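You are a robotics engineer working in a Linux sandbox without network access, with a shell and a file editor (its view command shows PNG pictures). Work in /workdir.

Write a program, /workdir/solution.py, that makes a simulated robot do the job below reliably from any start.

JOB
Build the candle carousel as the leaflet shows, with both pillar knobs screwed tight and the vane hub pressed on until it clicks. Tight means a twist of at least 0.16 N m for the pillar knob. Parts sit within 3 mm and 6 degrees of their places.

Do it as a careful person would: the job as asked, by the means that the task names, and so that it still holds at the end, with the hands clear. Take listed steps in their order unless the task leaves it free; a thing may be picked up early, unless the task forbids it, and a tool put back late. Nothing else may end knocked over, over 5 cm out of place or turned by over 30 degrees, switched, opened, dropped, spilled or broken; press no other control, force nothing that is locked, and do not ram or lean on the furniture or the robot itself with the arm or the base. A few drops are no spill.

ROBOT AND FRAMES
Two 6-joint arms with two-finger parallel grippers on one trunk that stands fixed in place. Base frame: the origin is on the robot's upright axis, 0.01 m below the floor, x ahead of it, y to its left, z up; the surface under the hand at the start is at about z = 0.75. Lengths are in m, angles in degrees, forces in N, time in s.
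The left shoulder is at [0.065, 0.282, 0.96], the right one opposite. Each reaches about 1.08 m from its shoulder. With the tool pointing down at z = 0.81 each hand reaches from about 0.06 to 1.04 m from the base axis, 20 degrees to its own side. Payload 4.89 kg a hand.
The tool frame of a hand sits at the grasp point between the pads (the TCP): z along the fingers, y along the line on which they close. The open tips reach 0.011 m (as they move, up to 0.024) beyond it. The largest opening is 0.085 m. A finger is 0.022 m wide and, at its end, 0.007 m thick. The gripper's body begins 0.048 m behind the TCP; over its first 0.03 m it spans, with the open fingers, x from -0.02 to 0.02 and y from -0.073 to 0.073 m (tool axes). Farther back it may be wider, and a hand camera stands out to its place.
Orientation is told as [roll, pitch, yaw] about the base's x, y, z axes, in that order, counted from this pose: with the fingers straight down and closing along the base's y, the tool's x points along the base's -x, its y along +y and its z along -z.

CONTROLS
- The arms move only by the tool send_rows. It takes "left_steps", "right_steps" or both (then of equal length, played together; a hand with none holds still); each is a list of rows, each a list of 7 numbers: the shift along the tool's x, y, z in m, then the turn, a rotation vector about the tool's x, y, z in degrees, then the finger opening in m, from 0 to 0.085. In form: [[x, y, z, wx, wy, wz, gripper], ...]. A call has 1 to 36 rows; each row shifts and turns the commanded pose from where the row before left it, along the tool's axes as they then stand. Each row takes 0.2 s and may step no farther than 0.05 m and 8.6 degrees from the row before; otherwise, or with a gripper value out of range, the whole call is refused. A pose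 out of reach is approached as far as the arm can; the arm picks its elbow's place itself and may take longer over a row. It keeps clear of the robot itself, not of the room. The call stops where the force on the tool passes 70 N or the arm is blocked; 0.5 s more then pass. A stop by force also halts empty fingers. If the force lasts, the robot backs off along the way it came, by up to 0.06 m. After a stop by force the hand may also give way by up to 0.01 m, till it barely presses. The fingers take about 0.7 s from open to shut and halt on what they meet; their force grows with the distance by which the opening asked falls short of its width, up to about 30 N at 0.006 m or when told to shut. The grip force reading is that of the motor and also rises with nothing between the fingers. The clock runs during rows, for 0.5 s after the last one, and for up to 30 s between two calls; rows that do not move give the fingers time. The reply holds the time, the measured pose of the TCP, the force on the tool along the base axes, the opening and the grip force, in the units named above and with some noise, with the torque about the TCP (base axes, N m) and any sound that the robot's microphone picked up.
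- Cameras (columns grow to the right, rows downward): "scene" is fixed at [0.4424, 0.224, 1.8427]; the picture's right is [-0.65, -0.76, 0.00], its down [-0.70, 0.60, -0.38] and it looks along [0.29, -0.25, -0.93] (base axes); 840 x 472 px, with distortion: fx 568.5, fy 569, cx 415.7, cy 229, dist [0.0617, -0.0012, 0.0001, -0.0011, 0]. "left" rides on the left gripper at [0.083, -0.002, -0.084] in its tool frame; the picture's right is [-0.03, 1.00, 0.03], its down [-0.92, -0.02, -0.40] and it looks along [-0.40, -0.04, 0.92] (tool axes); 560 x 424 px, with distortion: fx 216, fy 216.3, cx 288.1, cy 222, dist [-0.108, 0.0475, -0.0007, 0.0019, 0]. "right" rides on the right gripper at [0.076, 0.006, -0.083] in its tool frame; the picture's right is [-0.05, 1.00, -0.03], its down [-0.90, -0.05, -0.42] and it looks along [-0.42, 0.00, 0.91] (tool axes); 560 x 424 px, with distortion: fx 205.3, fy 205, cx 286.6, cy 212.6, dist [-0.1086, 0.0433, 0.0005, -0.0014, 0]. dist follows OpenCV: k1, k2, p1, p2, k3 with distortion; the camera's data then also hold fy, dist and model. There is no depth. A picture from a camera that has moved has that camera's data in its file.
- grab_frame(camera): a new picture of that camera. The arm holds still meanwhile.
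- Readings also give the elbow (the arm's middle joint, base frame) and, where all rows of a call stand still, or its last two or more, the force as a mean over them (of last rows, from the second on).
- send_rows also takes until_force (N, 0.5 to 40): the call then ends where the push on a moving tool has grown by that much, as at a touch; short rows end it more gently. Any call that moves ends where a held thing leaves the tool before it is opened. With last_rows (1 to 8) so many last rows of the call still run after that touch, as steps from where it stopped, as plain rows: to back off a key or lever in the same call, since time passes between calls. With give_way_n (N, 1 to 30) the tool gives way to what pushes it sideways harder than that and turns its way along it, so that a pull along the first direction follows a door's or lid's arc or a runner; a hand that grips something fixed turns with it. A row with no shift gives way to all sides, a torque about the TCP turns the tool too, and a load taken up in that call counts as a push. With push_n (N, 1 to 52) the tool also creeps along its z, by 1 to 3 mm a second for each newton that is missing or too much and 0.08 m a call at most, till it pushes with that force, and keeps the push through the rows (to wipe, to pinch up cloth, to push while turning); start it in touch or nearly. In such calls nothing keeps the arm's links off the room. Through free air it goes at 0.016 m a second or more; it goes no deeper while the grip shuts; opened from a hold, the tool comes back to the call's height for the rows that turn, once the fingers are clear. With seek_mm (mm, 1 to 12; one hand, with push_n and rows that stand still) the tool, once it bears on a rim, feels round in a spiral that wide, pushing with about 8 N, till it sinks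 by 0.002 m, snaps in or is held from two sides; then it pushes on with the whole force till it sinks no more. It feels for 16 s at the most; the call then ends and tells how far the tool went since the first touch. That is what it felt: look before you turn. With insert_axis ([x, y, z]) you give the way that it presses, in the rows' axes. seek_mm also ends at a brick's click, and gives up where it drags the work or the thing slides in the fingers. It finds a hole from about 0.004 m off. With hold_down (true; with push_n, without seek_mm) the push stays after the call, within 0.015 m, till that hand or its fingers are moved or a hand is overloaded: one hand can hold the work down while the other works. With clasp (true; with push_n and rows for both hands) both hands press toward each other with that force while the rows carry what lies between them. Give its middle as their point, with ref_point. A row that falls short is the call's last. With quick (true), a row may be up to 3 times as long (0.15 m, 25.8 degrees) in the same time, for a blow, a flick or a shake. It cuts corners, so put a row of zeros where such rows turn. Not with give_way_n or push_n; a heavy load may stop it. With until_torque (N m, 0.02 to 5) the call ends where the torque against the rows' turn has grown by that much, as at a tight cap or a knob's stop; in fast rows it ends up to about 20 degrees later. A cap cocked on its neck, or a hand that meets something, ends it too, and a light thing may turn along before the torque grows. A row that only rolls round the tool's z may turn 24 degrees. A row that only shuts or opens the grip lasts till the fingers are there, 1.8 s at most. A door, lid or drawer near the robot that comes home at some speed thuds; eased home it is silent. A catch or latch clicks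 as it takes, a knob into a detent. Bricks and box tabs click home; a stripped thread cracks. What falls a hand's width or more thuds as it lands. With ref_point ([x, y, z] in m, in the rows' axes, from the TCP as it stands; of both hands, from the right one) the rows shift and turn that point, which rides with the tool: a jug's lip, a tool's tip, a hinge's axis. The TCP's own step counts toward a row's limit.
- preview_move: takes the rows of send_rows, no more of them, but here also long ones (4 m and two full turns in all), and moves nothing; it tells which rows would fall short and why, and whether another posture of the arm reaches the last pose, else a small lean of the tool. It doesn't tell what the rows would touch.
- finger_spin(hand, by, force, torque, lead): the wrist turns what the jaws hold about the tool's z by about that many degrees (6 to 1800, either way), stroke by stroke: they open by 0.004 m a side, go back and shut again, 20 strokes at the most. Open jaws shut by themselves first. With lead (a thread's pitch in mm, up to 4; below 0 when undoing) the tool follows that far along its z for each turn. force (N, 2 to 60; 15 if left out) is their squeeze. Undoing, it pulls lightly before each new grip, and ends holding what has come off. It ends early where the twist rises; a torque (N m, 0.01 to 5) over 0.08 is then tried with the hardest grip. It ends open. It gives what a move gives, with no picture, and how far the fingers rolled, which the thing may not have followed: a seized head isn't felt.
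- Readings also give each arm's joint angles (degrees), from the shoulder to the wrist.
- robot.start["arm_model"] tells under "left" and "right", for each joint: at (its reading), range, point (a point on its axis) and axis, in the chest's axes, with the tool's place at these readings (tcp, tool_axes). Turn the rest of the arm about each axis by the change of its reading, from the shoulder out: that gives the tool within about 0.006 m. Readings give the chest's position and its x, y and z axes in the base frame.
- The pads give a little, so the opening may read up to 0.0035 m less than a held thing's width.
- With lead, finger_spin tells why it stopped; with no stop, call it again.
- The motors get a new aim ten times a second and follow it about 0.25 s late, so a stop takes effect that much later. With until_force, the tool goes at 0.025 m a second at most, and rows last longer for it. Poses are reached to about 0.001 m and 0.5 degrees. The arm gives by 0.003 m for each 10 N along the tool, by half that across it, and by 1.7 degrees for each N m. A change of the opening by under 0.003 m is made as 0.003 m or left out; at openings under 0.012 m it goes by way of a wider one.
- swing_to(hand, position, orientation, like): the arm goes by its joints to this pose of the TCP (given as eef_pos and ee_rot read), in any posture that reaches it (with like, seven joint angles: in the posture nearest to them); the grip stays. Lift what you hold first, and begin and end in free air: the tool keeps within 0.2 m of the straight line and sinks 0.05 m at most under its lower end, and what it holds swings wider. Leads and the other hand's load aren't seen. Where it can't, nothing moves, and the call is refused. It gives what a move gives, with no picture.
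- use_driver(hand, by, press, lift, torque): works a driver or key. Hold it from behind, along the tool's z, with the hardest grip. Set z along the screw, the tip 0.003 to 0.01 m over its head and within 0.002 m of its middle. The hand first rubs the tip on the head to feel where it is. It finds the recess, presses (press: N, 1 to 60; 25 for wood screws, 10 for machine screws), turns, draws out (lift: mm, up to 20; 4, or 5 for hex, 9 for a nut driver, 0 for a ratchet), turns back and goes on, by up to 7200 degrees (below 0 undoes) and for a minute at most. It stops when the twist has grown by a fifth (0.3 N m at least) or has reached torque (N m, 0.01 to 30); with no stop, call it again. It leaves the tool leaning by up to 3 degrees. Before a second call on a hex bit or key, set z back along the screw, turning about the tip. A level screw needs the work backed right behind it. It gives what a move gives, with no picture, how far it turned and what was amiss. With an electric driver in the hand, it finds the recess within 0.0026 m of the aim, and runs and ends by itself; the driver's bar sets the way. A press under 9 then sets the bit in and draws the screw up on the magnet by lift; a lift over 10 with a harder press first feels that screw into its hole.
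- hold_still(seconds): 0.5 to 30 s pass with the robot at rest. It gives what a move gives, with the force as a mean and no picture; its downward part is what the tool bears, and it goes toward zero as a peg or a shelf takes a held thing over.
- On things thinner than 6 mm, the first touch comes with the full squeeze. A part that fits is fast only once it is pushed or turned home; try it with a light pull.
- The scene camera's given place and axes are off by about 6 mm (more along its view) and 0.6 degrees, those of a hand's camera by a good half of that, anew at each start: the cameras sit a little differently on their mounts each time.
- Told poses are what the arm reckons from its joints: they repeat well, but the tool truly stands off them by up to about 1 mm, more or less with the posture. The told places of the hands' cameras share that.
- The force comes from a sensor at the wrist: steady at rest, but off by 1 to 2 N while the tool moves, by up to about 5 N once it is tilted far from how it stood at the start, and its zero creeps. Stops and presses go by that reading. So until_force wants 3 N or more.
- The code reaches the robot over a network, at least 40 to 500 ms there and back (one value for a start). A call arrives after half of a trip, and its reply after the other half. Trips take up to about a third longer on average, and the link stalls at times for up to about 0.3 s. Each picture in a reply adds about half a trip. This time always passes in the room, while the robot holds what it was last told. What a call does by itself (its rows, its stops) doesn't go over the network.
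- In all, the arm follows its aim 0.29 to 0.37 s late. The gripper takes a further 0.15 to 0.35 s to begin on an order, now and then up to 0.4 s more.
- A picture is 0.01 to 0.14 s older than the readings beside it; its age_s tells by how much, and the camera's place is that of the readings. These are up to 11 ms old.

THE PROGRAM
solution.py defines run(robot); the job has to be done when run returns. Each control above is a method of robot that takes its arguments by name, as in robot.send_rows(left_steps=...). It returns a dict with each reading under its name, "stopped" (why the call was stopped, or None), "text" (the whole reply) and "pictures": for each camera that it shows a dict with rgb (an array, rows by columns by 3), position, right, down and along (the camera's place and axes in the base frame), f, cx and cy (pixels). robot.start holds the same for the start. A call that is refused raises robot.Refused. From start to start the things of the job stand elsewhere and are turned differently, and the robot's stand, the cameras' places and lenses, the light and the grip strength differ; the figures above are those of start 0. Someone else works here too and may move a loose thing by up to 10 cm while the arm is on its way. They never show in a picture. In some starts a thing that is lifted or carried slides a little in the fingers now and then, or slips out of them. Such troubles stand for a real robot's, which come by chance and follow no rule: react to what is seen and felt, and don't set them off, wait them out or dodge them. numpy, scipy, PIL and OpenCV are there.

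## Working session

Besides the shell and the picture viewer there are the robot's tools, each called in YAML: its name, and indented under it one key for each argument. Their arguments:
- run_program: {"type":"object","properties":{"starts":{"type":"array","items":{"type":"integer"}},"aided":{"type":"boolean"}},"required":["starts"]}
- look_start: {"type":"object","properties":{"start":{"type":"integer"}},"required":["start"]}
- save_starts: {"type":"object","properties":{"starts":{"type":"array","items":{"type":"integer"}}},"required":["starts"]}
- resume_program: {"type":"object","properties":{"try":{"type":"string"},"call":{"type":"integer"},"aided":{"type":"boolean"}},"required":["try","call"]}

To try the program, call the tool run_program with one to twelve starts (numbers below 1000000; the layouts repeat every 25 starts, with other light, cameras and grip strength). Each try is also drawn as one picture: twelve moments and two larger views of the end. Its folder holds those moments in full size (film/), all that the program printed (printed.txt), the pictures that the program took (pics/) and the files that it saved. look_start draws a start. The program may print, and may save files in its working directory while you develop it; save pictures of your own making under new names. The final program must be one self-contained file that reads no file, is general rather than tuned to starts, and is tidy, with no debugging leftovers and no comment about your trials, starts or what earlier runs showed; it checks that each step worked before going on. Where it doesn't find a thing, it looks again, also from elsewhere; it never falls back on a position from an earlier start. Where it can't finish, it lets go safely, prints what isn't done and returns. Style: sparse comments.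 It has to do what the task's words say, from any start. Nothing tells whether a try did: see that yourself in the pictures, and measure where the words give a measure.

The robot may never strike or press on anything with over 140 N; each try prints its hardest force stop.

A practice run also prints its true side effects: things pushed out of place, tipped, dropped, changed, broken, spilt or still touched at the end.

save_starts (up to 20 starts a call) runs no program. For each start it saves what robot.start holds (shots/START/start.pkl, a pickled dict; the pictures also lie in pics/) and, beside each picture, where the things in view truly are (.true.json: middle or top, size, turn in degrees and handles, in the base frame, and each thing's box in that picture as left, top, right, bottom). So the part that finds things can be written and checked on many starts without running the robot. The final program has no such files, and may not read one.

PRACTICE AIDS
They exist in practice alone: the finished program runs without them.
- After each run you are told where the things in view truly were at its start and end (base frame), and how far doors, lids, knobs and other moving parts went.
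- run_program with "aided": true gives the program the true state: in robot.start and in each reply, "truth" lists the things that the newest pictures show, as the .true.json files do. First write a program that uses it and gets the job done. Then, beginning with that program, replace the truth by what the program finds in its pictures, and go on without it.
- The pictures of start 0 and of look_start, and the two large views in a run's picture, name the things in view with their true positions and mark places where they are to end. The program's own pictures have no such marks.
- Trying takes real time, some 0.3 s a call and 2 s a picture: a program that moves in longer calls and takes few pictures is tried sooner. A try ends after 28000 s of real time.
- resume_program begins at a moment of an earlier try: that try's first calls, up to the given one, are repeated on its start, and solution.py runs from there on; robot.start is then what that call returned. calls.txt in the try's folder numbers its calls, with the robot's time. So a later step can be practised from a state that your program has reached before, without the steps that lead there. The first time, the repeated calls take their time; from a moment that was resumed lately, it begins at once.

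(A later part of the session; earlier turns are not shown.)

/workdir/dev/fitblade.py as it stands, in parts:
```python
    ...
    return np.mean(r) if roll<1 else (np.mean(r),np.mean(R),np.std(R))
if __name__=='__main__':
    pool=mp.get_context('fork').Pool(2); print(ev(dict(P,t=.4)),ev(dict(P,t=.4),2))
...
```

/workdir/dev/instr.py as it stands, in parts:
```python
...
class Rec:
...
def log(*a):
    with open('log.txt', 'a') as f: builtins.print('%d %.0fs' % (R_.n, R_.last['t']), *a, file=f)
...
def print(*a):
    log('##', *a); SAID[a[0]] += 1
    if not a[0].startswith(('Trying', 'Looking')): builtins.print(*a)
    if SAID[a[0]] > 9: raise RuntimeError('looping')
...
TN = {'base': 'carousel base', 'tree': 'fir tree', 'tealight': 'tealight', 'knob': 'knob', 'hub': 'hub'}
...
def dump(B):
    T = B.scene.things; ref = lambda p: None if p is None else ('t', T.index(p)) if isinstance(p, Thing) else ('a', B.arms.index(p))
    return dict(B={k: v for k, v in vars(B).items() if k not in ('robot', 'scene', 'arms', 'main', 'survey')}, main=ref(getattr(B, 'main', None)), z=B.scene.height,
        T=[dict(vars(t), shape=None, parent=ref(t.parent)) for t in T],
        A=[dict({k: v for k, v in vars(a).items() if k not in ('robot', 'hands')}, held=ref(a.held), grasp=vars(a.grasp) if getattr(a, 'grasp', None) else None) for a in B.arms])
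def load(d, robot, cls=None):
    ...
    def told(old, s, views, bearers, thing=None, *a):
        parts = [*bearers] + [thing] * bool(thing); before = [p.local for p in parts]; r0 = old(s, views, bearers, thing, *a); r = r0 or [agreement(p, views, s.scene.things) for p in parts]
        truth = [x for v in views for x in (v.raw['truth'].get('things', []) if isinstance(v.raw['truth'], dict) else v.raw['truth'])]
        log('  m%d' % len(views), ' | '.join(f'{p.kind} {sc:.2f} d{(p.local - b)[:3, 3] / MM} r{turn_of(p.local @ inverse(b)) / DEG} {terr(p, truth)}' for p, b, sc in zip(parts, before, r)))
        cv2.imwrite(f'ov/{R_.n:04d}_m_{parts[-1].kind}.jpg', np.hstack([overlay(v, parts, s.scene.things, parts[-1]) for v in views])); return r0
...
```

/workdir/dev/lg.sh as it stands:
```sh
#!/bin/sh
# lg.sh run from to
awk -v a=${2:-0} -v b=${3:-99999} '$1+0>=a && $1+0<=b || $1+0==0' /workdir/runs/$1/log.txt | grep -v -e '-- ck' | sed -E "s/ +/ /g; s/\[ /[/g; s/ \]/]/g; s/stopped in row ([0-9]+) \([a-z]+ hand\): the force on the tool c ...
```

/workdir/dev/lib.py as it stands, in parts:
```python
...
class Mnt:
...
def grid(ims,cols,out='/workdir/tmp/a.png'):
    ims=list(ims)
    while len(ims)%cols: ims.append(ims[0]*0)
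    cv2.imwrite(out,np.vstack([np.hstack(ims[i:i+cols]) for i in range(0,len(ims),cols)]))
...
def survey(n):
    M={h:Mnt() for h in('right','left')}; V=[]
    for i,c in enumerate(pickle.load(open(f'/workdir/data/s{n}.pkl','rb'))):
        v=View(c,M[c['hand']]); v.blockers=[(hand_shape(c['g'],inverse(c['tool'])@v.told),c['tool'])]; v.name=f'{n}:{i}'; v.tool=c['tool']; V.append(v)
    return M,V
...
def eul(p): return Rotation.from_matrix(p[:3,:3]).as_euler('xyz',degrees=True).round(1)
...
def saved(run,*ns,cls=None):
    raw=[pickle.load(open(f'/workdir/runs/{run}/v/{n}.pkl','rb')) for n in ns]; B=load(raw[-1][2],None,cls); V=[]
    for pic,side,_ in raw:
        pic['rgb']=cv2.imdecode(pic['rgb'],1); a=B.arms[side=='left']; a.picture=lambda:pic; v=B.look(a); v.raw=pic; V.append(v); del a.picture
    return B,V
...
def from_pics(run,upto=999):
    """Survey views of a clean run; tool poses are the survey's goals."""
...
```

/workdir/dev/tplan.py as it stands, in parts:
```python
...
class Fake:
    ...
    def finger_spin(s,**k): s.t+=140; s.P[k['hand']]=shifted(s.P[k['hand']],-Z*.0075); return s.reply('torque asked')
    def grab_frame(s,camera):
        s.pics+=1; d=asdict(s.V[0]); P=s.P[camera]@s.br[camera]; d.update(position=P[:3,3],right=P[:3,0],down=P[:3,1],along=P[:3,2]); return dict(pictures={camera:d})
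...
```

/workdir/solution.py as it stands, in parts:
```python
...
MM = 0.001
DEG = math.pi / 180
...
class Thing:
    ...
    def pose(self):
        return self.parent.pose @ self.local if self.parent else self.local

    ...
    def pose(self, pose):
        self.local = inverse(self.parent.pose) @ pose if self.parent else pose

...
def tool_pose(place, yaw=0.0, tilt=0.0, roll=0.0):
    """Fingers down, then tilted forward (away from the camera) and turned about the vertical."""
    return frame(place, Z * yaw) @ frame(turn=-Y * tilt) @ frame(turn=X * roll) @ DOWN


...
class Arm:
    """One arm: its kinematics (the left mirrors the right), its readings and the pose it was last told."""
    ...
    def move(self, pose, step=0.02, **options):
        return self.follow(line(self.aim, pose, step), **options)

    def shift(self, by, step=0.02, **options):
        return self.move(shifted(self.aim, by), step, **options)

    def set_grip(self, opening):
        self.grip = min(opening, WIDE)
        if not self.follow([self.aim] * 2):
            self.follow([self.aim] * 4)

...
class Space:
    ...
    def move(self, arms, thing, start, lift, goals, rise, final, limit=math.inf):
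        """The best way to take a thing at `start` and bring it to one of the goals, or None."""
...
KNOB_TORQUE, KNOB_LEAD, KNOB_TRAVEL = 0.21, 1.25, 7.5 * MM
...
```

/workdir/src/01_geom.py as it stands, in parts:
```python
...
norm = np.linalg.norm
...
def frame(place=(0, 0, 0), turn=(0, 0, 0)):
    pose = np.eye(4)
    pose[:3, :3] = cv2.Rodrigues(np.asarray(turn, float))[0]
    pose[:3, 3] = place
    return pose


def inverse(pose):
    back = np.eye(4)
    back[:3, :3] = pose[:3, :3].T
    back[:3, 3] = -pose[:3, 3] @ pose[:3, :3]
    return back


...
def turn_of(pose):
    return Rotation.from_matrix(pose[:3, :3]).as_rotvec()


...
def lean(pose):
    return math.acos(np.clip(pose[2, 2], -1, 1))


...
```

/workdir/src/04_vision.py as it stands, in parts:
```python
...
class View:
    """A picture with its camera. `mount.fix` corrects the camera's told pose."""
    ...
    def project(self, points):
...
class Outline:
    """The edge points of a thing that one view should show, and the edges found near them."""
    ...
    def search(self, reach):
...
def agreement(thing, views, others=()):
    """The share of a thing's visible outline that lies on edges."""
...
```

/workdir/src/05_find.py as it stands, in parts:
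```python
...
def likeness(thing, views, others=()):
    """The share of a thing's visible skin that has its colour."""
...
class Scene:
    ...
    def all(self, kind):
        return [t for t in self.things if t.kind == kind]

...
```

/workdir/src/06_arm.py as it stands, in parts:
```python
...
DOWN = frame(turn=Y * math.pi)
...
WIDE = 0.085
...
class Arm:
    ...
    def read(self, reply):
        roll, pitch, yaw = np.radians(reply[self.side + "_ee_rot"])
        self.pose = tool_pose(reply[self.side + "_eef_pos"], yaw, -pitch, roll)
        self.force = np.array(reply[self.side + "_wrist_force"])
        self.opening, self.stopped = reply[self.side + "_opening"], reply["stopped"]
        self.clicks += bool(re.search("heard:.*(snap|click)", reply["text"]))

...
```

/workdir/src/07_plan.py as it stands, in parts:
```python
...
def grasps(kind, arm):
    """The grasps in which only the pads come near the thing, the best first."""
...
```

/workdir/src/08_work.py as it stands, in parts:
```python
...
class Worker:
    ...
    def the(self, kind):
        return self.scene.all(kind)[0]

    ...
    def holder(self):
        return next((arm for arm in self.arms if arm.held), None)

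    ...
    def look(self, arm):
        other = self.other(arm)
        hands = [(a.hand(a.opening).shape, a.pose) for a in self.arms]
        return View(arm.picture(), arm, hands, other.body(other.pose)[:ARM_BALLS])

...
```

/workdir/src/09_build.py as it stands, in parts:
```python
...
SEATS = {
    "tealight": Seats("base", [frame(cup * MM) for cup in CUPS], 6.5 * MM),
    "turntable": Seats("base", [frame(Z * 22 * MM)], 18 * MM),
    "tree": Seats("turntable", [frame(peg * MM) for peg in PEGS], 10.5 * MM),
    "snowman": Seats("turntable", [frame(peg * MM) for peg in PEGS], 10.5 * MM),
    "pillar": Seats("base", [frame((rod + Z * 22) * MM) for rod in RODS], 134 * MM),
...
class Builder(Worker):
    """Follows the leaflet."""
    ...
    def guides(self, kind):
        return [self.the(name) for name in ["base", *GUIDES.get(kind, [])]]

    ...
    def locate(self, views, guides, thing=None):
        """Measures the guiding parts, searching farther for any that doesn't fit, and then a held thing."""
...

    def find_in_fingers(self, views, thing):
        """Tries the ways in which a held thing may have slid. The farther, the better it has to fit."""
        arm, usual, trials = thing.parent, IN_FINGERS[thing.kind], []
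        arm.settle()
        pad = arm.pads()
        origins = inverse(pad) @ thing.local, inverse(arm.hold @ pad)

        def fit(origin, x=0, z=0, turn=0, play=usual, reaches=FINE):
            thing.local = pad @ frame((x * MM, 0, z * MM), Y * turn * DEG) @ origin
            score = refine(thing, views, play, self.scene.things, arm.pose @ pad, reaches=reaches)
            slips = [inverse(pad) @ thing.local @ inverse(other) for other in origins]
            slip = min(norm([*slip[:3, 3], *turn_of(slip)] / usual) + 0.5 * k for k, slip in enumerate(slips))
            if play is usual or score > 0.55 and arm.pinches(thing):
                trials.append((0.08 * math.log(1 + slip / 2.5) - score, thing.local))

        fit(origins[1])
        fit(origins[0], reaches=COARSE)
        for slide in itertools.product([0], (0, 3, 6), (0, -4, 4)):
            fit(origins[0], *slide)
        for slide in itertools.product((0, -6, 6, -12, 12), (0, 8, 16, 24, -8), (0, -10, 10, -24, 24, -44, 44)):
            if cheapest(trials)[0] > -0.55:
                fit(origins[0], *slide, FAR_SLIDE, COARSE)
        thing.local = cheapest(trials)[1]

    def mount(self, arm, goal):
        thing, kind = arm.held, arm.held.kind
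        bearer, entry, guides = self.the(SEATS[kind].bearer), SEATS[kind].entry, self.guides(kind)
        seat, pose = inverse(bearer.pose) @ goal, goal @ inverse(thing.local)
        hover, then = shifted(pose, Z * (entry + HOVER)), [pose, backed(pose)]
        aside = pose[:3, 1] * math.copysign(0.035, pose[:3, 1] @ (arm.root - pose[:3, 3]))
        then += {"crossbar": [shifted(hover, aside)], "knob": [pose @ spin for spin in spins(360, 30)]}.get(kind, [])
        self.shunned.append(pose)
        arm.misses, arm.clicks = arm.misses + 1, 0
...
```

```bash
cd /workdir; grep -A6 "SET turntable" runs/*/log.txt | grep -E "SET|confirm" | cut -c1-190 | head; cat > dev/x8.py <<'EOF'


def run(robot):
    np.set_printoptions(precision=3, suppress=True)
    arm = Arm(robot, 'right')
    def see():
        T = robot.grab_frame(camera='right')['truth']; T = T.get('things', T) if isinstance(T, dict) else T
        return next(((np.array(x['centre']), x['tilt']) for x in T if 'turntable' in x['name']), None)
    arm.set_grip(0.07)
    for dz in (0.13, 0.11, 0.065, 0.065):
        c, tilt = see(); print(c, tilt)
        arm.move(tool_pose(c + (-0.012, 0, dz), 0, 35 * DEG), until_force=8) if dz < .1 else arm.move(tool_pose(c + (-0.012, 0, dz), 0, 35 * DEG))
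    arm.set_grip(0); print('grip', arm.opening, arm.force, see())
    for k in range(3):
        arm.shift(Z * 0.03, 2 * MM, until_force=4); print(arm.pose[:3, 3], arm.opening, arm.force, (arm.stopped or '')[:40], see())
        if abs(arm.force[2]) > 6: break
    arm.set_grip(0.06); arm.shift(Z * 0.08); print(see())
EOF
cat src/*.py dev/x8.py > solution.py
```

```text
runs/041_start102/log.txt:221 320s SET turntable [ 723.1 -449.1  737.5]
runs/041_start102/log.txt-228 332s   confirm turntable True 0.50 moved [-0.5  2.5  0. ] err[ 5.1 -1.6  0.9] tilt 30.0/29
runs/041_start102/log.txt-233 355s   confirm turntable True 0.66 moved [-0.  -0.8  0. ] err[ 1.2 -1.5  0.9] tilt 30.0/29
```

resume_program:
  try: "057_start303"
  call: 210
  aided: true

```text
start 303: the program ran to its end; ended at 336 s after 21 calls; force stops 0; side effects: none; picture: runs/059_start303/film.png
truly, at the start (base frame, m): carousel base middle [0.868, 0.055, 0.813], turned -99.0 degrees; turntable middle [0.995, -0.383, 0.814], turned -154.0 degrees; snowman middle [0.849, -0.38, 0.765], turned -89.0 degrees; fir tree middle [0.779, -0.145, 0.765], turned 62.0 degrees; fir tree middle [0.881, -0.258, 0.765], turned 108.0 degrees; pillar middle [0.943, -0.132, 0.803], turned -75.0 degrees; pillar middle [0.941, -0.181, 0.803], turned -157.0 degrees; crossbar middle [0.704, -0.022, 0.741], turned -78.0 degrees; vane middle [0.692, 0.318, 0.757], turned -7.0 degrees; vane middle [0.684, 0.246, 0.757], turned -7.0 degrees; vane middle [0.676, 0.175, 0.757], turned -7.0 degrees; vane middle [0.897, 0.376, 0.741], turned -103.0 degrees; vane middle [0.983, 0.239, 0.741], turned -122.0 degrees; vane middle [0.681, 0.421, 0.741], turned -160.0 degrees; cream tealight middle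 [0.661, 0.093, 0.743], turned -98.0 degrees; cream tealight middle [0.695, -0.174, 0.743], turned -73.0 degrees
truly, at the end (base frame, m): carousel base middle [0.801, 0.002, 0.813], turned -76.0 degrees; turntable middle [1.021, -0.327, 0.734], turned -154.0 degrees; snowman middle [0.849, -0.38, 0.765], turned -89.0 degrees; fir tree middle [0.779, -0.145, 0.765], turned 62.0 degrees; fir tree middle [0.881, -0.258, 0.765], turned 108.0 degrees; pillar middle [0.943, -0.132, 0.803], turned -75.0 degrees; pillar middle [0.941, -0.181, 0.803], turned -157.0 degrees; crossbar middle [0.711, -0.108, 0.741], turned -60.0 degrees; vane middle [0.692, 0.318, 0.757], turned -7.0 degrees; vane middle [0.684, 0.246, 0.757], turned -7.0 degrees; vane middle [0.676, 0.175, 0.757], turned -7.0 degrees; vane middle [0.897, 0.376, 0.741], turned -103.0 degrees; vane middle [0.983, 0.239, 0.741], turned -122.0 degrees; vane middle [0.681, 0.421, 0.741], turned -160.0 degrees; cream tealight middle [0.762, -0.063, 0.765], turned -129.0 degrees; cream tealight middle [0.84, 0.067, 0.765], turned -73.0 degrees
[ 1.066 -0.323  0.758] 0
[ 1.062 -0.311  0.755] 0
[ 1.052 -0.314  0.756] 0
[ 1.04  -0.318  0.756] 0
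grip 0.006 [-1.5  0.4 -0.7] (array([ 1.033, -0.319,  0.734]), 5)
[ 1.034 -0.316  0.82 ] 0.006 [  0.5 -18.5  -2.1] stopped in row 1 (right hand): the force (array([ 1.032, -0.32 ,  0.734]), 5)
[ 1.035 -0.317  0.82 ] 0.0057 [10.  -2.3 -3.2] stopped in row 1 (right hand): the force (array([ 1.031, -0.321,  0.734]), 5)
[ 1.038 -0.317  0.819] 0.0057 [ 6.8 -9.5 -0.7] stopped in row 1 (right hand): the force (array([ 1.029, -0.322,  0.734]), 5)
(array([ 1.021, -0.327,  0.734]), 5)
```

```bash
cd /workdir; cat src/*.py > solution.py; grep -n finger_spin runs/057_start301/calls.txt | cut -d: -f2 | tr '\n' ';'; echo; grep finger_spin runs/057_start305/calls.txt | tr '\n' ';'; echo; ls runs/057_start301; python3 - <<'EOF'
import glob,re
calls=[l.split() for l in open('runs/057_start301/calls.txt')]
g=[c[0] for c in calls if c[-1]=='grab_frame']
P=sorted((int(f.split('/')[-1].split('_')[0]),f.split('/')[-1]) for f in glob.glob('runs/057_start301/pics/*.png') if not f.split('/')[-1].startswith('000'))
print(len(g),len(P)); sp=[int(c[0]) for c in calls if c[-1]=='finger_spin']
print([(a,b[1]) for a,b in zip(g,P) if sp[0]-15<int(a)<sp[-1]+8])
EOF
```

```text
500 856.3 s finger_spin;578 1071.2 s finger_spin;579 1137.0 s finger_spin;580 1172.3 s finger_spin;635 1333.2 s finger_spin;636 1397.8 s finger_spin;637 1433.5 s finger_spin;
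516 950.6 s finger_spin;517 1015.3 s finger_spin;518 1050.6 s finger_spin;571 1187.6 s finger_spin;572 1251.3 s finger_spin;573 1287.8 s finger_spin;
calls.txt
film
film.png
pics
printed.txt
solution.py
236 236
[('490', '541_right.png'), ('491', '542_left.png'), ('493', '544_right.png'), ('494', '545_left.png'), ('506', '558_right.png'), ('510', '562_left.png'), ('512', '564_left.png'), ('516', '568_right.png'), ('519', '571_right.png'), ('521', '574_right.png'), ('523', '576_right.png'), ('525', '578_right.png'), ('527', '580_right.png'), ('529', '582_right.png'), ('531', '584_right.png'), ('533', '586_right.png'), ('535', '588_right.png'), ('538', '591_left.png'), ('540', '593_left.png'), ('542', '595_left.png'), ('544', '597_left.png'), ('546', '599_left.png'), ('548', '602_left.png'), ('550', '604_left.png'), ('552', '606_left.png'), ('556', '610_right.png'), ('559', '613_right.png'), ('567', '621_right.png'), ('568', '622_left.png'), ('571', '625_right.png'), ('572', '626_left.png'), ('583', '640_right.png'), ('584', '641_left.png'), ('587', '644_left.png'), ('590', '647_left.png'), ('604', '662_left.png'), ('609', '667_right.png'), ('612', '670_right.png'), ('624', '682_right.png'), ('625', '683_left.png'), ('628', '686_right.png'), ('629', '687_left.png'), ('640', '701_right.png'), ('641', '702_left.png')]
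```

```bash
cd /workdir; sed -n '492,506p' runs/057_start301/calls.txt | tr '\n' ';'; python3 - <<'EOF'
import cv2,numpy as np,glob
I=[cv2.imread(glob.glob(f'runs/057_start301/pics/{n}_*.png')[0]) for n in (544,545,558,562,610,702)]
cv2.imwrite('tmp/a.png',np.vstack([np.hstack(I[:3]),np.hstack(I[3:])]))
EOF
```

```text
492 822.2 s send_rows;493 822.4 s grab_frame;494 822.7 s grab_frame;495 828.3 s send_rows;496 829.4 s send_rows;497 830.5 s send_rows;498 831.6 s send_rows;499 834.2 s send_rows;500 856.3 s finger_spin;501 858.0 s send_rows;502 859.9 s send_rows;503 862.2 s send_rows;504 864.0 s send_rows;505 865.1 s send_rows;506 865.3 s grab_frame;
```

View /workdir/tmp/a.png

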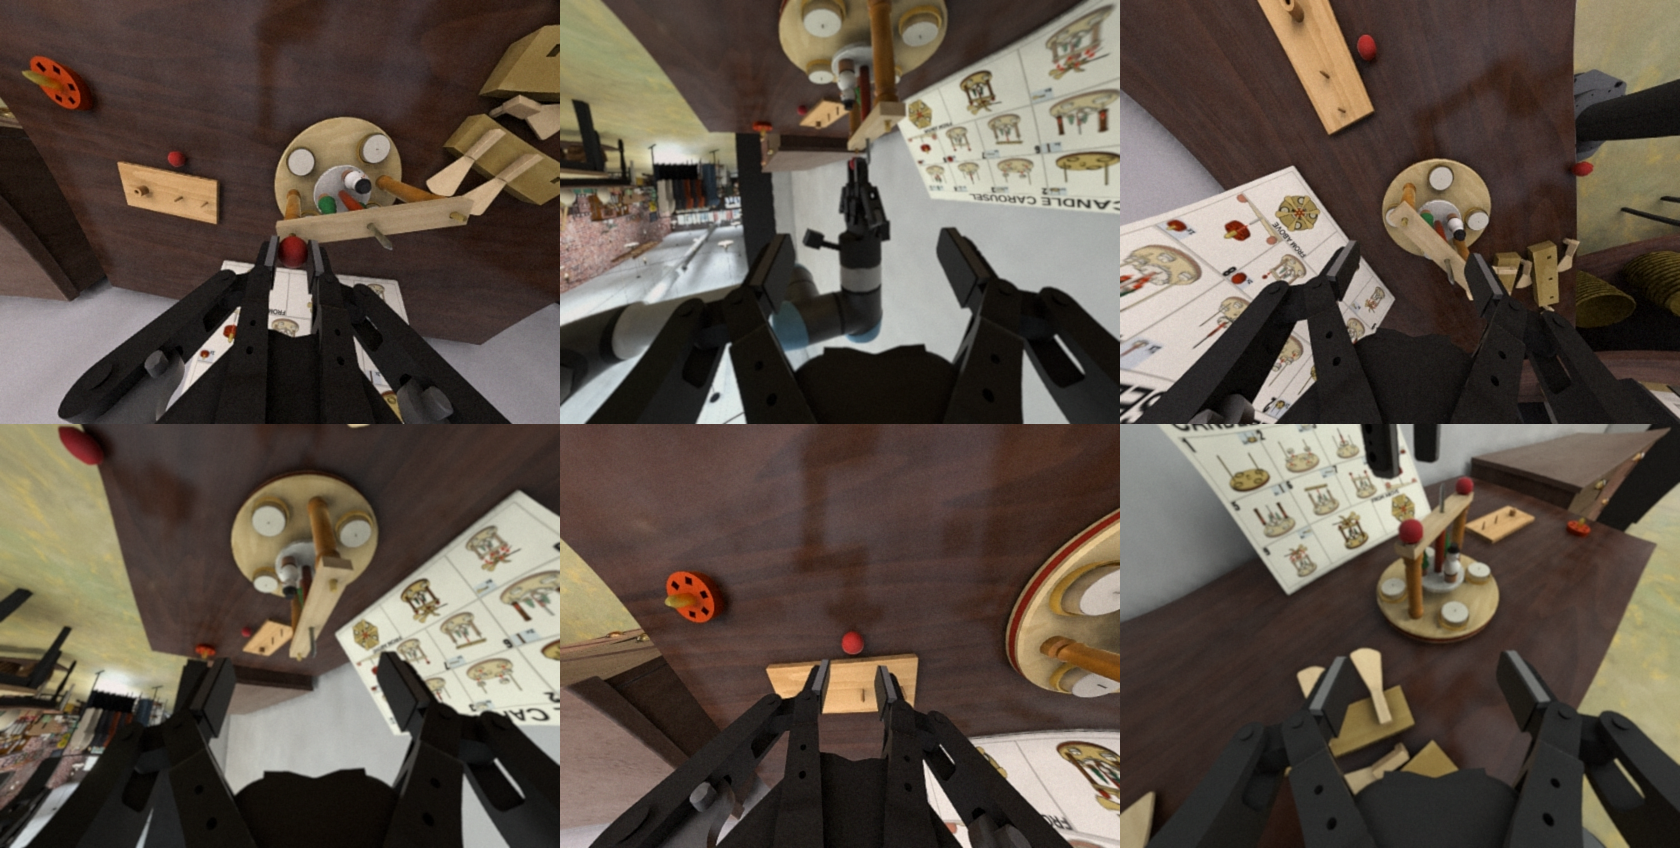

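```bash
cd /workdir; cat > dev/x8.py <<'EOF'


def run(robot):
    def say(r): print(r['right_eef_pos'], r['right_ee_rot'], r['right_wrist_force'], r['right_opening'], r['right_joint angles'], r['stopped'], [l for l in r['text'].split('\n') if 'heard' in l])
    say(robot.start)
    for c in ('right', 'left'):
        T = robot.grab_frame(camera=c)['truth']; T = T.get('things', T) if isinstance(T, dict) else T
    print([(x['name'], x['centre']) for x in T if x['name'] in ('pillar', 'crossbar', 'carousel base')])
    say(robot.finger_spin(hand='right', by=1800, force=15, torque=KNOB_TORQUE, lead=KNOB_LEAD))
    for c in ('right', 'left'): robot.grab_frame(camera=c)
EOF
cat src/*.py dev/x8.py > solution.py; for r in 056_start242 056_start247; do n=$(grep -m1 "MOUNT knob" runs/$r/log.txt | cut -d' ' -f1); sh dev/lg.sh $r $n $((n+32)) | grep -v -E "PICK|confirm" | sed -E 's/base .* knob/knob/' | cut -c1-190; done
```

```text
481 MOUNT knob tool [0 -.1 3]
481 carry knob minx-edge 10 ends 10 top 174 legs 3
486 m2 knob .76 d[-.1 .1 -.3] r[0 .1 0] -
490 trim 3 [.1 .2 .5] drift [.6 .5 1]
492 m2 knob .73 d[-.2 -.3 .6] r[0 .1 0] -
495 trim 2 [-.1 -.2 0] drift [.4 -.3 .8]
496 send r {uf4.5} F [0 1.1 .5] g25.1 z926.8 STOP8
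497 fing r F [-.2 1 .1] g38.0 z924.4 
498 fing r F [-.9 .8 -.4] g38.0 z921.6 
499 fing r F [.3 1.1 .2] g38.0 z921.1 the twist at the wrist rose to the torque asked for 
499 release at [878 -195.3 146.4] F [.3 1.1 .2] g38.0 .2
503 m2 knob .77 d[.4 -.6 -.2] r[.1 1.4 -.3] -
512 trim 1 [-.2 0 .6] drift [.5 -.1 .4]
513 opening 24.4 force 26.7
469 MOUNT knob tool [0 -.1 .7]
469 carry knob minx-edge 54 ends 54 top 174 legs 3
474 m2 knob .66 d[.2 .4 .5] r[0 .1 0] -
475 trim 0 [.1 0 0] drift [.1 0 .6]
477 m2 knob .66 d[.1 0 .1] r[0 .2 0] -
481 trim 3 [0 -.1 0] drift [.3 0 .4]
482 send r {uf4.5} F [1.2 .5 2.2] g24.8 z912.8 STOP7
483 fing r F [.9 1.3 .8] g37.6 z911.2 
484 fing r F [1.6 1.6 1.3] g37.6 z909.2 
485 fing r F [.8 .9 .2] g38.1 z908.6 the twist at the wrist rose to the torque asked for 
485 release at [897.3 -245.3 147.4] F [.8 .9 .2] g38.1 .0
489 m2 knob .68 d[.1 .6 .2] r[-.3 1.8 0] -
500 trim 3 [-.1 .3 .1] drift [1.1 .3 -.5]
501 opening 24.3 force 29.5
```

resume_program:
  try: "057_start301"
  call: 499
  aided: true

```text
start 301: the program ran to its end; ended at 858 s after 5 calls; force stops 0; side effects: none; picture: runs/060_start301/film.png
truly, at the start (base frame, m): carousel base middle [0.923, -0.109, 0.816], turned 94.0 degrees; turntable middle [0.967, -0.541, 0.829], turned -46.0 degrees; snowman middle [0.969, -0.285, 0.768], turned -66.0 degrees; fir tree middle [0.648, -0.119, 0.768], turned 30.0 degrees; fir tree middle [0.927, -0.287, 0.768], turned -176.0 degrees; pillar middle [0.916, -0.383, 0.806], turned -89.0 degrees; pillar middle [0.91, -0.429, 0.806], turned 34.0 degrees; crossbar middle [0.732, -0.08, 0.744], turned 86.0 degrees; vane middle [0.7, 0.304, 0.744], turned 56.0 degrees; vane middle [0.624, 0.091, 0.744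], turned 80.0 degrees; vane middle [0.72, 0.112, 0.744], turned 82.0 degrees; vane middle [0.818, 0.317, 0.744], turned 28.0 degrees; vane middle [0.817, 0.111, 0.76], turned -18.0 degrees; vane middle [0.795, 0.042, 0.76], turned -18.0 degrees; cream tealight middle [0.691, -0.551, 0.746], turned -20.0 degrees; cream tealight middle [0.681, -0.375, 0.746], turned -118.0 degrees
truly, at the end (base frame, m): carousel base middle [0.865, -0.137, 0.816], turned 109.0 degrees; turntable middle [0.865, -0.137, 0.839], turned -92.0 degrees; snowman middle [0.838, -0.136, 0.82], turned -97.0 degrees; fir tree middle [0.878, -0.161, 0.82], turned 133.0 degrees; fir tree middle [0.879, -0.114, 0.82], turned 46.0 degrees; pillar middle [0.841, -0.067, 0.816], turned -19.0 degrees; pillar middle [0.889, -0.207, 0.816], turned 128.0 degrees; crossbar middle [0.865, -0.137, 0.878], turned 109.0 degrees; vane middle [0.7, 0.304, 0.744], turned 56.0 degrees; vane middle [0.624, 0.091, 0.744], turned 80.0 degrees; vane middle [0.72, 0.112, 0.744], turned 82.0 degrees; vane middle [0.818, 0.317, 0.744], turned 28.0 degrees; vane middle [0.817, 0.111, 0.76], turned -18.0 degrees; vane middle [0.795, 0.042, 0.76], turned -18.0 degrees; cream tealight middle [0.898, -0.069, 0.768], turned 43.0 degrees; cream tealight middle [0.831, -0.206, 0.768], turned -56.0 degrees
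[0.8823, -0.2058, 0.9199] [-5.1, 0.5, 3.6] [0.3, 0.5, 2.2] 0.0248 [7.0, 56.7, 0.0, 37.9, 93.8, 95.1, 3.4] stopped in row 7 (right hand): the force on the tool changed by as much as was asked; the commanded pose now lies on the row's line, as far along as the tool got []
[('carousel base', [0.865, -0.137, 0.816]), ('pillar', [0.841, -0.067, 0.816]), ('pillar', [0.889, -0.207, 0.816]), ('crossbar', [0.865, -0.137, 0.878])]
[0.8824, -0.2063, 0.917] [-4.1, 3.0, 33.6] [0.4, 0.5, 1.7] 0.0 [6.9, 56.7, 0.0, 38.3, 94.2, 95.0, -26.7] the grip shut on nothing ['heard: thud']
```

```bash
cd /workdir; cat > tmp/t1.py <<'EOF'
exec(open('/workdir/dev/lib.py').read())
np.set_printoptions(precision=1)
R={'knob':[],'hub':[]}
for run in sorted(glob.glob('/workdir/runs/0[45]*/log.txt')):
    d=os.path.dirname(run)
    if not os.path.isdir(d+'/v'): continue
    for l in open(run):
        m=re.match(r'(\d+) \S+\s+m\d .*\| (knob|hub) [^|]*$',l)
        if m and os.path.exists(f'{d}/v/{m[1]}.pkl'):
            D=pickle.load(open(f'{d}/v/{m[1]}.pkl','rb'))[2]
            for a in D['A']:
                if a['held'] and D['T'][a['held'][1]]['kind']==m[2]:
                    L=D['T'][a['held'][1]]['local']; R[m[2]].append((round(norm(L[:2,3])/MM,1),round(180-lean(L)/DEG,1),round(L[2,3]/MM,1),d[-12:],m[1]))
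for k,v in R.items():
    print(k,len(v),np.percentile([x[0] for x in v],(50,90,97)),np.percentile([x[2] for x in v],(3,50,97))); print(*[' '.join(map(str,x)) for x in sorted(v)[::-1][:6]],sep='\n'); print(*[' '.join(map(str,x)) for x in sorted(v,key=lambda x:-x[1])[:3]],sep='\n')
EOF
python3 tmp/t1.py; python3 - <<'EOF'
import cv2,numpy as np,glob
fs=sorted(glob.glob('/workdir/runs/057_start301/pics/5[234]*_right.png')); print([f[-13:] for f in fs])
I=[cv2.resize(cv2.imread(f)[190:300,235:345],(400,400),interpolation=cv2.INTER_CUBIC) for f in fs[-4:]]
cv2.imwrite('/workdir/tmp/a.png',np.hstack(I))
EOF
```

```text
knob 181 [0.4 0.9 1.3] [24.8 26.1 27.4]
2.2 0.3 23.7 056_start246 582
1.4 0.1 25.8 045_start120 715
1.4 0.0 26.9 044_start113 465
1.3 0.2 27.6 055_start244 522
1.3 0.2 25.9 045_start121 515
1.3 0.1 25.6 053_start231 497
0.1 4.1 25.0 049_start133 547
0.6 4.0 25.4 049_start130 538
0.7 4.0 26.7 049_start146 588
hub 84 [0.4 1.  1.5] [39.2 40.3 42.3]
2.0 0.3 40.6 045_start120 752
1.6 0.6 40.5 049_start130 631
1.5 0.7 40.2 047_start137 563
1.4 1.5 48.5 053_start229 580
1.4 0.6 39.5 049_start146 644
1.4 0.5 40.0 047_start137 570
1.4 1.5 48.5 053_start229 580
0.7 1.3 40.2 054_start233 652
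0.8 1.3 51.4 056_start250 592
['521_right.png', '526_right.png', '529_right.png', '541_right.png', '544_right.png']
```

View /workdir/tmp/a.png

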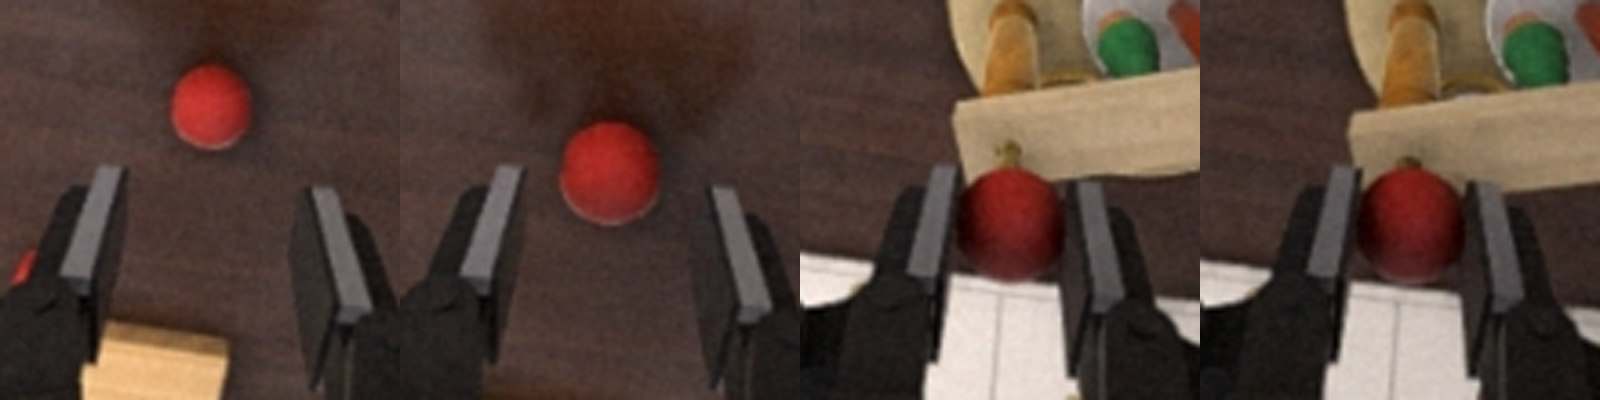

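```bash
cd /workdir; python3 - <<'EOF'
import cv2,numpy as np,glob,json
exec(open('/workdir/dev/lib.py').read())
d='/workdir/runs/057_start301/pics/'
I=[cv2.resize(cv2.imread(f'{d}{n}_right.png')[190:300,235:345],(400,400),interpolation=cv2.INTER_CUBIC) for n in (541,544,625,686)]
J=[]
for n,p in ((542,(.889,-.207,.905)),(545,(.889,-.207,.905)),(626,(.889,-.207,.905)),(687,(.841,-.067,.905))):
    pic=json.load(open(f'{d}{n}_left.json')); pic['rgb']=cv2.imread(f'{d}{n}_left.png'); u=View(pic,Mnt()).project(np.array(p)).astype(int)
    J.append(cv2.resize(pic['rgb'][u[1]-50:u[1]+50,u[0]-50:u[0]+50],(400,400),interpolation=cv2.INTER_CUBIC))
cv2.imwrite('/workdir/tmp/a.png',np.vstack([np.hstack(I),np.hstack(J)]))
EOF
```

```text
(no output)
```

View /workdir/tmp/a.png

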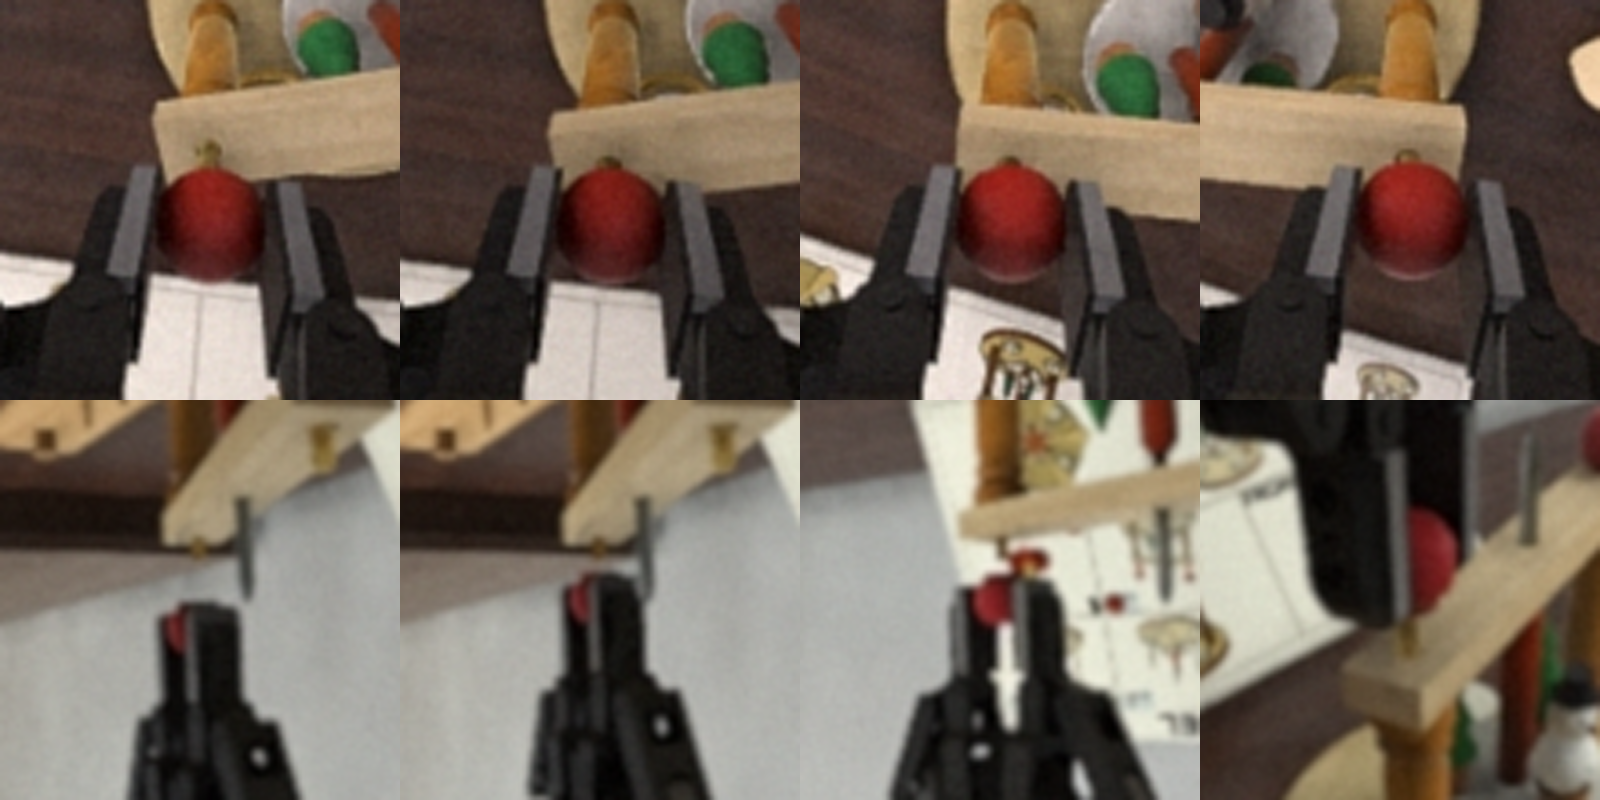

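```bash
cd /workdir; cat > tmp/t2.py <<'EOF'
exec(open('/workdir/dev/lib.py').read())
np.set_printoptions(precision=1)
run='057_start301'
if not os.path.exists('/workdir/tmp/b301.pkl'):
    B,V=from_pics(run,60); B.scene.survey(V[:16]); pickle.dump(dump(B),open('/workdir/tmp/b301.pkl','wb'))
B=load(pickle.load(open('/workdir/tmp/b301.pkl','rb')),None); S=B.scene
base=B.the('base'); base.pose=frame((.865,-.137,S.height),Z*109*DEG)
for kind in ('tealight','turntable','pillar','crossbar'):
    for t,p in zip(S.all(kind),SEATS[kind].poses): t.parent,t.local=base,p
a,o=B.arms; k=B.the('knob'); g=grasps('knob',a)[0]; a.opening=.0248; o.opening=WIDE
k.parent,k.local=a,inverse(g.hold); a.held,a.grasp,a.hold=k,g,g.hold
ims=[]
for ns in ((541,542),(544,545)):
    P=[]
    for arm,n in zip(B.arms,ns):
        f=f'/workdir/runs/{run}/pics/{n}_{arm.side}'; pic=json.load(open(f+'.json')); pic['rgb']=cv2.imread(f+'.png')[:,:,::-1].copy(); arm.pose=View(pic,arm).told@inverse(arm.bracket); P.append(dict(pic,n=n))
    V=[]
    for arm,pic in zip(B.arms,P): arm.picture=lambda:pic; v=B.look(arm); v.raw=pic; V.append(v)
    B.locate(V,B.guides('knob'),k); L=k.local
    print(ns,'local',k.local[:3,3]/MM,'tilt',turn_of(k.local@g.hold)/DEG,[round(agreement(k,[v],S.things),2) for v in V],[len(Outline(k,v,S.things).points) for v in V], a.pose[:3,3]/MM, eul(a.pose@DOWN))
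    ims+=[ovl(v,[k],S.things,k) for v in V]
    k.local=inverse(g.hold); print('  nominal',k.local[:3,3]/MM,[round(agreement(k,[v],S.things),2) for v in V]); k.local=L
grid(ims,4)
EOF
python3 tmp/t2.py
```

```text
(541, 542) local [-0.2  0.4 26.8] tilt [-0.  -0.1  0. ] [np.float64(0.58), np.float64(0.66)] [40, 26] [ 884.9 -206.9  936.7] [-0.1  0.5  3.3]
  nominal [ 0.  0. 26.] [np.float64(0.49), np.float64(0.59)]
(544, 545) local [-5.1  2.6 32.9] tilt [-4.8 -1.9 -0. ] [np.float64(0.75), np.float64(0.59)] [48, 24] [ 886.6 -206.9  924.2] [ 0.1 -0.   3.6]
  nominal [ 0.  0. 26.] [np.float64(0.37), np.float64(0.31)]
```

View /workdir/tmp/a.png

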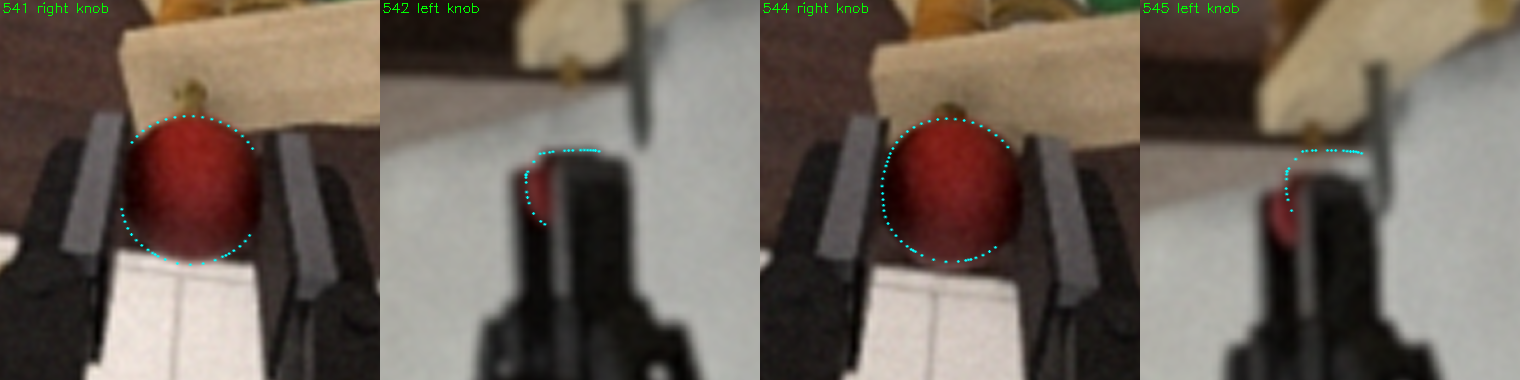

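```bash
cd /workdir; grep -n "^def rating" -A26 src/05_find.py; ls dev; ls -d runs/0[45]*/v | wc -l
```

```text
139:def rating(thing, views, others=()):
140-    return agreement(thing, views, others) * min(1, 0.3 + likeness(thing, views, others))
141-
142-
143-def resting(kind, roll=0, pitch=0):
144-    pose = frame(turn=Y * pitch * DEG) @ frame(turn=X * roll * DEG)
145-    return shifted(pose, -Z * apply(pose, SHAPES[kind].points)[:, 2].min())
146-
147-
148-def freedom(across=0, up=0, tilt=0, turn=0):
149-    return np.array([across * MM, across * MM, up * MM, tilt * DEG, tilt * DEG, turn * DEG])
150-
151-
152-KIT = {"base": 1, "leaflet": 1, "turntable": 1, "pillar": 2, "rack": 2, "stand": 1, "crossbar": 1,
153-       "tealight": 4, "hub": 1, "knob": 2, "tree": 2, "snowman": 1, "vane": 6}
154-PERIOD = {"leaflet": 360, "stand": 180, "rack": 180, "crossbar": 180, "vane": 360}
155-SWEEPS = {"base": spins(180, 2.5), "turntable": spins(120, 5), "hub": spins(60, 7.5),
156-          "leaflet": slides(120), "rack": slides(24), "stand": slides(24)}
157-TOPS = {"base": 22 * MM, "stand": 12 * MM, "rack": 20 * MM}
158-# The ways to lay a thing down. Each takes more turning over than the one before.
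159-LYING = {"vane": [resting("vane", *way) for way in ((-35.5, 8.5), (-76, -5.5), (-108, -8.5), (167, 0), (130, 0))],
160-         "turntable": [resting("turntable", 0, 30)],
161-         **{kind: [np.eye(4), resting(kind, 0, 90)] for kind in ("tree", "snowman", "pillar", "knob")}}
162-FALLEN = {"vane": [(roll, 0) for roll in range(0, 360, 30)], "tree": [(0, 84), (0, 99)],
163-          "snowman": [(0, 86), (0, 97)], "pillar": [(0, 90)], "turntable": [(0, 30), (0, 108)],
164-          "hub": [(0, 40), (0, 90), (0, 137)], "knob": [(0, 90), (0, 180)], "tealight": [(0, 40), (0, 90)],
165-          "crossbar": [(90, 0)]}
base0.py
base1.py
base2.py
cal0.py
cam.py
d9.py
dims.py
ed.py
exp.py
fitblade.py
fix0.pkl
instr.py
lg.sh
lib.py
lint.py
mk.sh
moved.py
odd.sh
ortho.py
ov.py
pics.py
q.py
rect.py
sheet.py
t1.py
t118.py
t2.py
t3.py
t4.py
t5.py
t6.py
t7.py
t8.py
tb.py
tb1.py
tbk.py
tdbg.py
tfing.py
tfing2.py
tflip.py
tinsp.py
tk.py
tlie.py
tpics.py
tplan.py
tr.py
trest.py
troute.py
tslide.py
tsurvey.py
tv1.py
vroll.py
x1.py
x2.py
x3.py
x4.py
x5.py
x6.py
x7.py
x8.py
56
```

```bash
cd /workdir; grep -n "^def likeness" -A16 src/05_find.py; cat dev/tfing2.py
```

```text
126:def likeness(thing, views, others=()):
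127-    """The share of a thing's visible skin that has its colour."""
128-    shape, pose, scores = thing.shape, thing.pose, []
129-    chosen = shape.lit(pose)[:120]
130-    points, normals = apply(pose, shape.skin[chosen]), shape.normals[chosen] @ pose[:3, :3].T
131-    for view in views:
132-        seen = (normals * unit(view.eye - points)).sum(1) > 0.3
133-        seen &= view.unblocked(points, [t for t in others if t is not thing])
134-        if seen.any():
135-            scores += list(view.colours(view.project(points))[0, seen, shape.colours[chosen][seen]])
136-    return sum(scores) / (len(scores) + 1)
137-
138-
139-def rating(thing, views, others=()):
140-    return agreement(thing, views, others) * min(1, 0.3 + likeness(thing, views, others))
141-
142-
exec(open('/workdir/dev/lib.py').read())
N=0
for f in sorted(glob.glob('/workdir/runs/'+sys.argv[1]+'*/log.txt')):
    run=f.split('/')[-2]; k=None
    for l in open(f):
        if 'MOUNT' in l: k=l.split()[3]
        if 'release' in l or 'Trying' in l: k=None
        if k and re.search(r' m2 ',l):
            m=re.match(r' (\w+) ([\d.]+) d\[(.*?)\] r\[(.*?)\]',l.split('|')[-1])
            if m and m[1]==k and float(m[2])<.64:
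                n=int(l.split()[0]); B,V=saved(run,n-1,n); t=B.holder().held; b=t.local; t0=time.time(); N+=1
                B.locate(V,B.guides(t.kind),t); T=B.scene.things; d=(t.local-b)[:3,3]/MM
                if norm(d-np.array(m[3].split(),float))>1.2: print(run,n,k,'old',m[2],m[3],m[4],'new %.2f'%agreement(t,V,T),d.round(1),(turn_of(t.local@inverse(b))/DEG).round(1),terr(t,V[0].raw['truth']),'%.0fs'%(time.time()-t0),flush=True)
print(N)
```

```bash
cd /workdir; cat > dev/tfing3.py <<'EOF'
exec(open('/workdir/dev/lib.py').read())
import inspect,textwrap
from multiprocessing import Pool
src=open('/workdir/src/09_build.py').read(); src=textwrap.dedent(src[src.index('    def find_in_fingers'):src.index('    def mount(')])
src=src.replace("trials.append((0.08","REC.append(dict(far=play is not usual,score=score,slip=slip,like=likeness(thing,views,self.scene.things),likes=[likeness(thing,[v],self.scene.things) for v in views],mid=thing.middle,d=slips[0][:3,3]/MM,r=turn_of(slips[0])/DEG)); trials.append((0.08"); exec(src); Builder.find_in_fingers=find_in_fingers
def one(job):
    global REC
    run,n,k=job; REC=[]
    try: B,V=saved(run,n-1,n); t=B.holder().held; B.locate(V,B.guides(t.kind),t)
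    except Exception as e: return None
    T=[x['centre'] for v in V for x in (v.raw['truth'].get('things',[]) if isinstance(v.raw['truth'],dict) else v.raw['truth']) if x['name'].endswith(TN.get(k,k))]
    for r in REC: r['err']=min([norm(r['mid']-c)/MM for c in T],default=99)
    return job,REC
if __name__=='__main__':
    J=[]
    for f in sorted(glob.glob('/workdir/runs/0[45]*/log.txt')):
        run=f.split('/')[-2]; k=None
        if not os.path.isdir(f'/workdir/runs/{run}/v'): continue
        for l in open(f):
            if 'MOUNT' in l: k=l.split()[3]
            if 'release' in l or 'Trying' in l: k=None
            if k and re.search(r' m2 ',l):
                m=re.match(r' (\w+) ([\d.]+) d\[(.*?)\] r\[(.*?)\]',l.split('|')[-1])
                if m and m[1]==k and (float(m[2])<.58 or norm(np.array(m[3].split(),float))>3.5): J.append((run,int(l.split()[0]),k))
    print(len(J),flush=True); pickle.dump([r for r in Pool(2).map(one,J,1) if r],open('/workdir/tmp/fing.pkl','wb'))
EOF
time python3 dev/tfing3.py
```

```text
63
real	2m58.707s
user	5m44.277s
sys	0m0.311s
```

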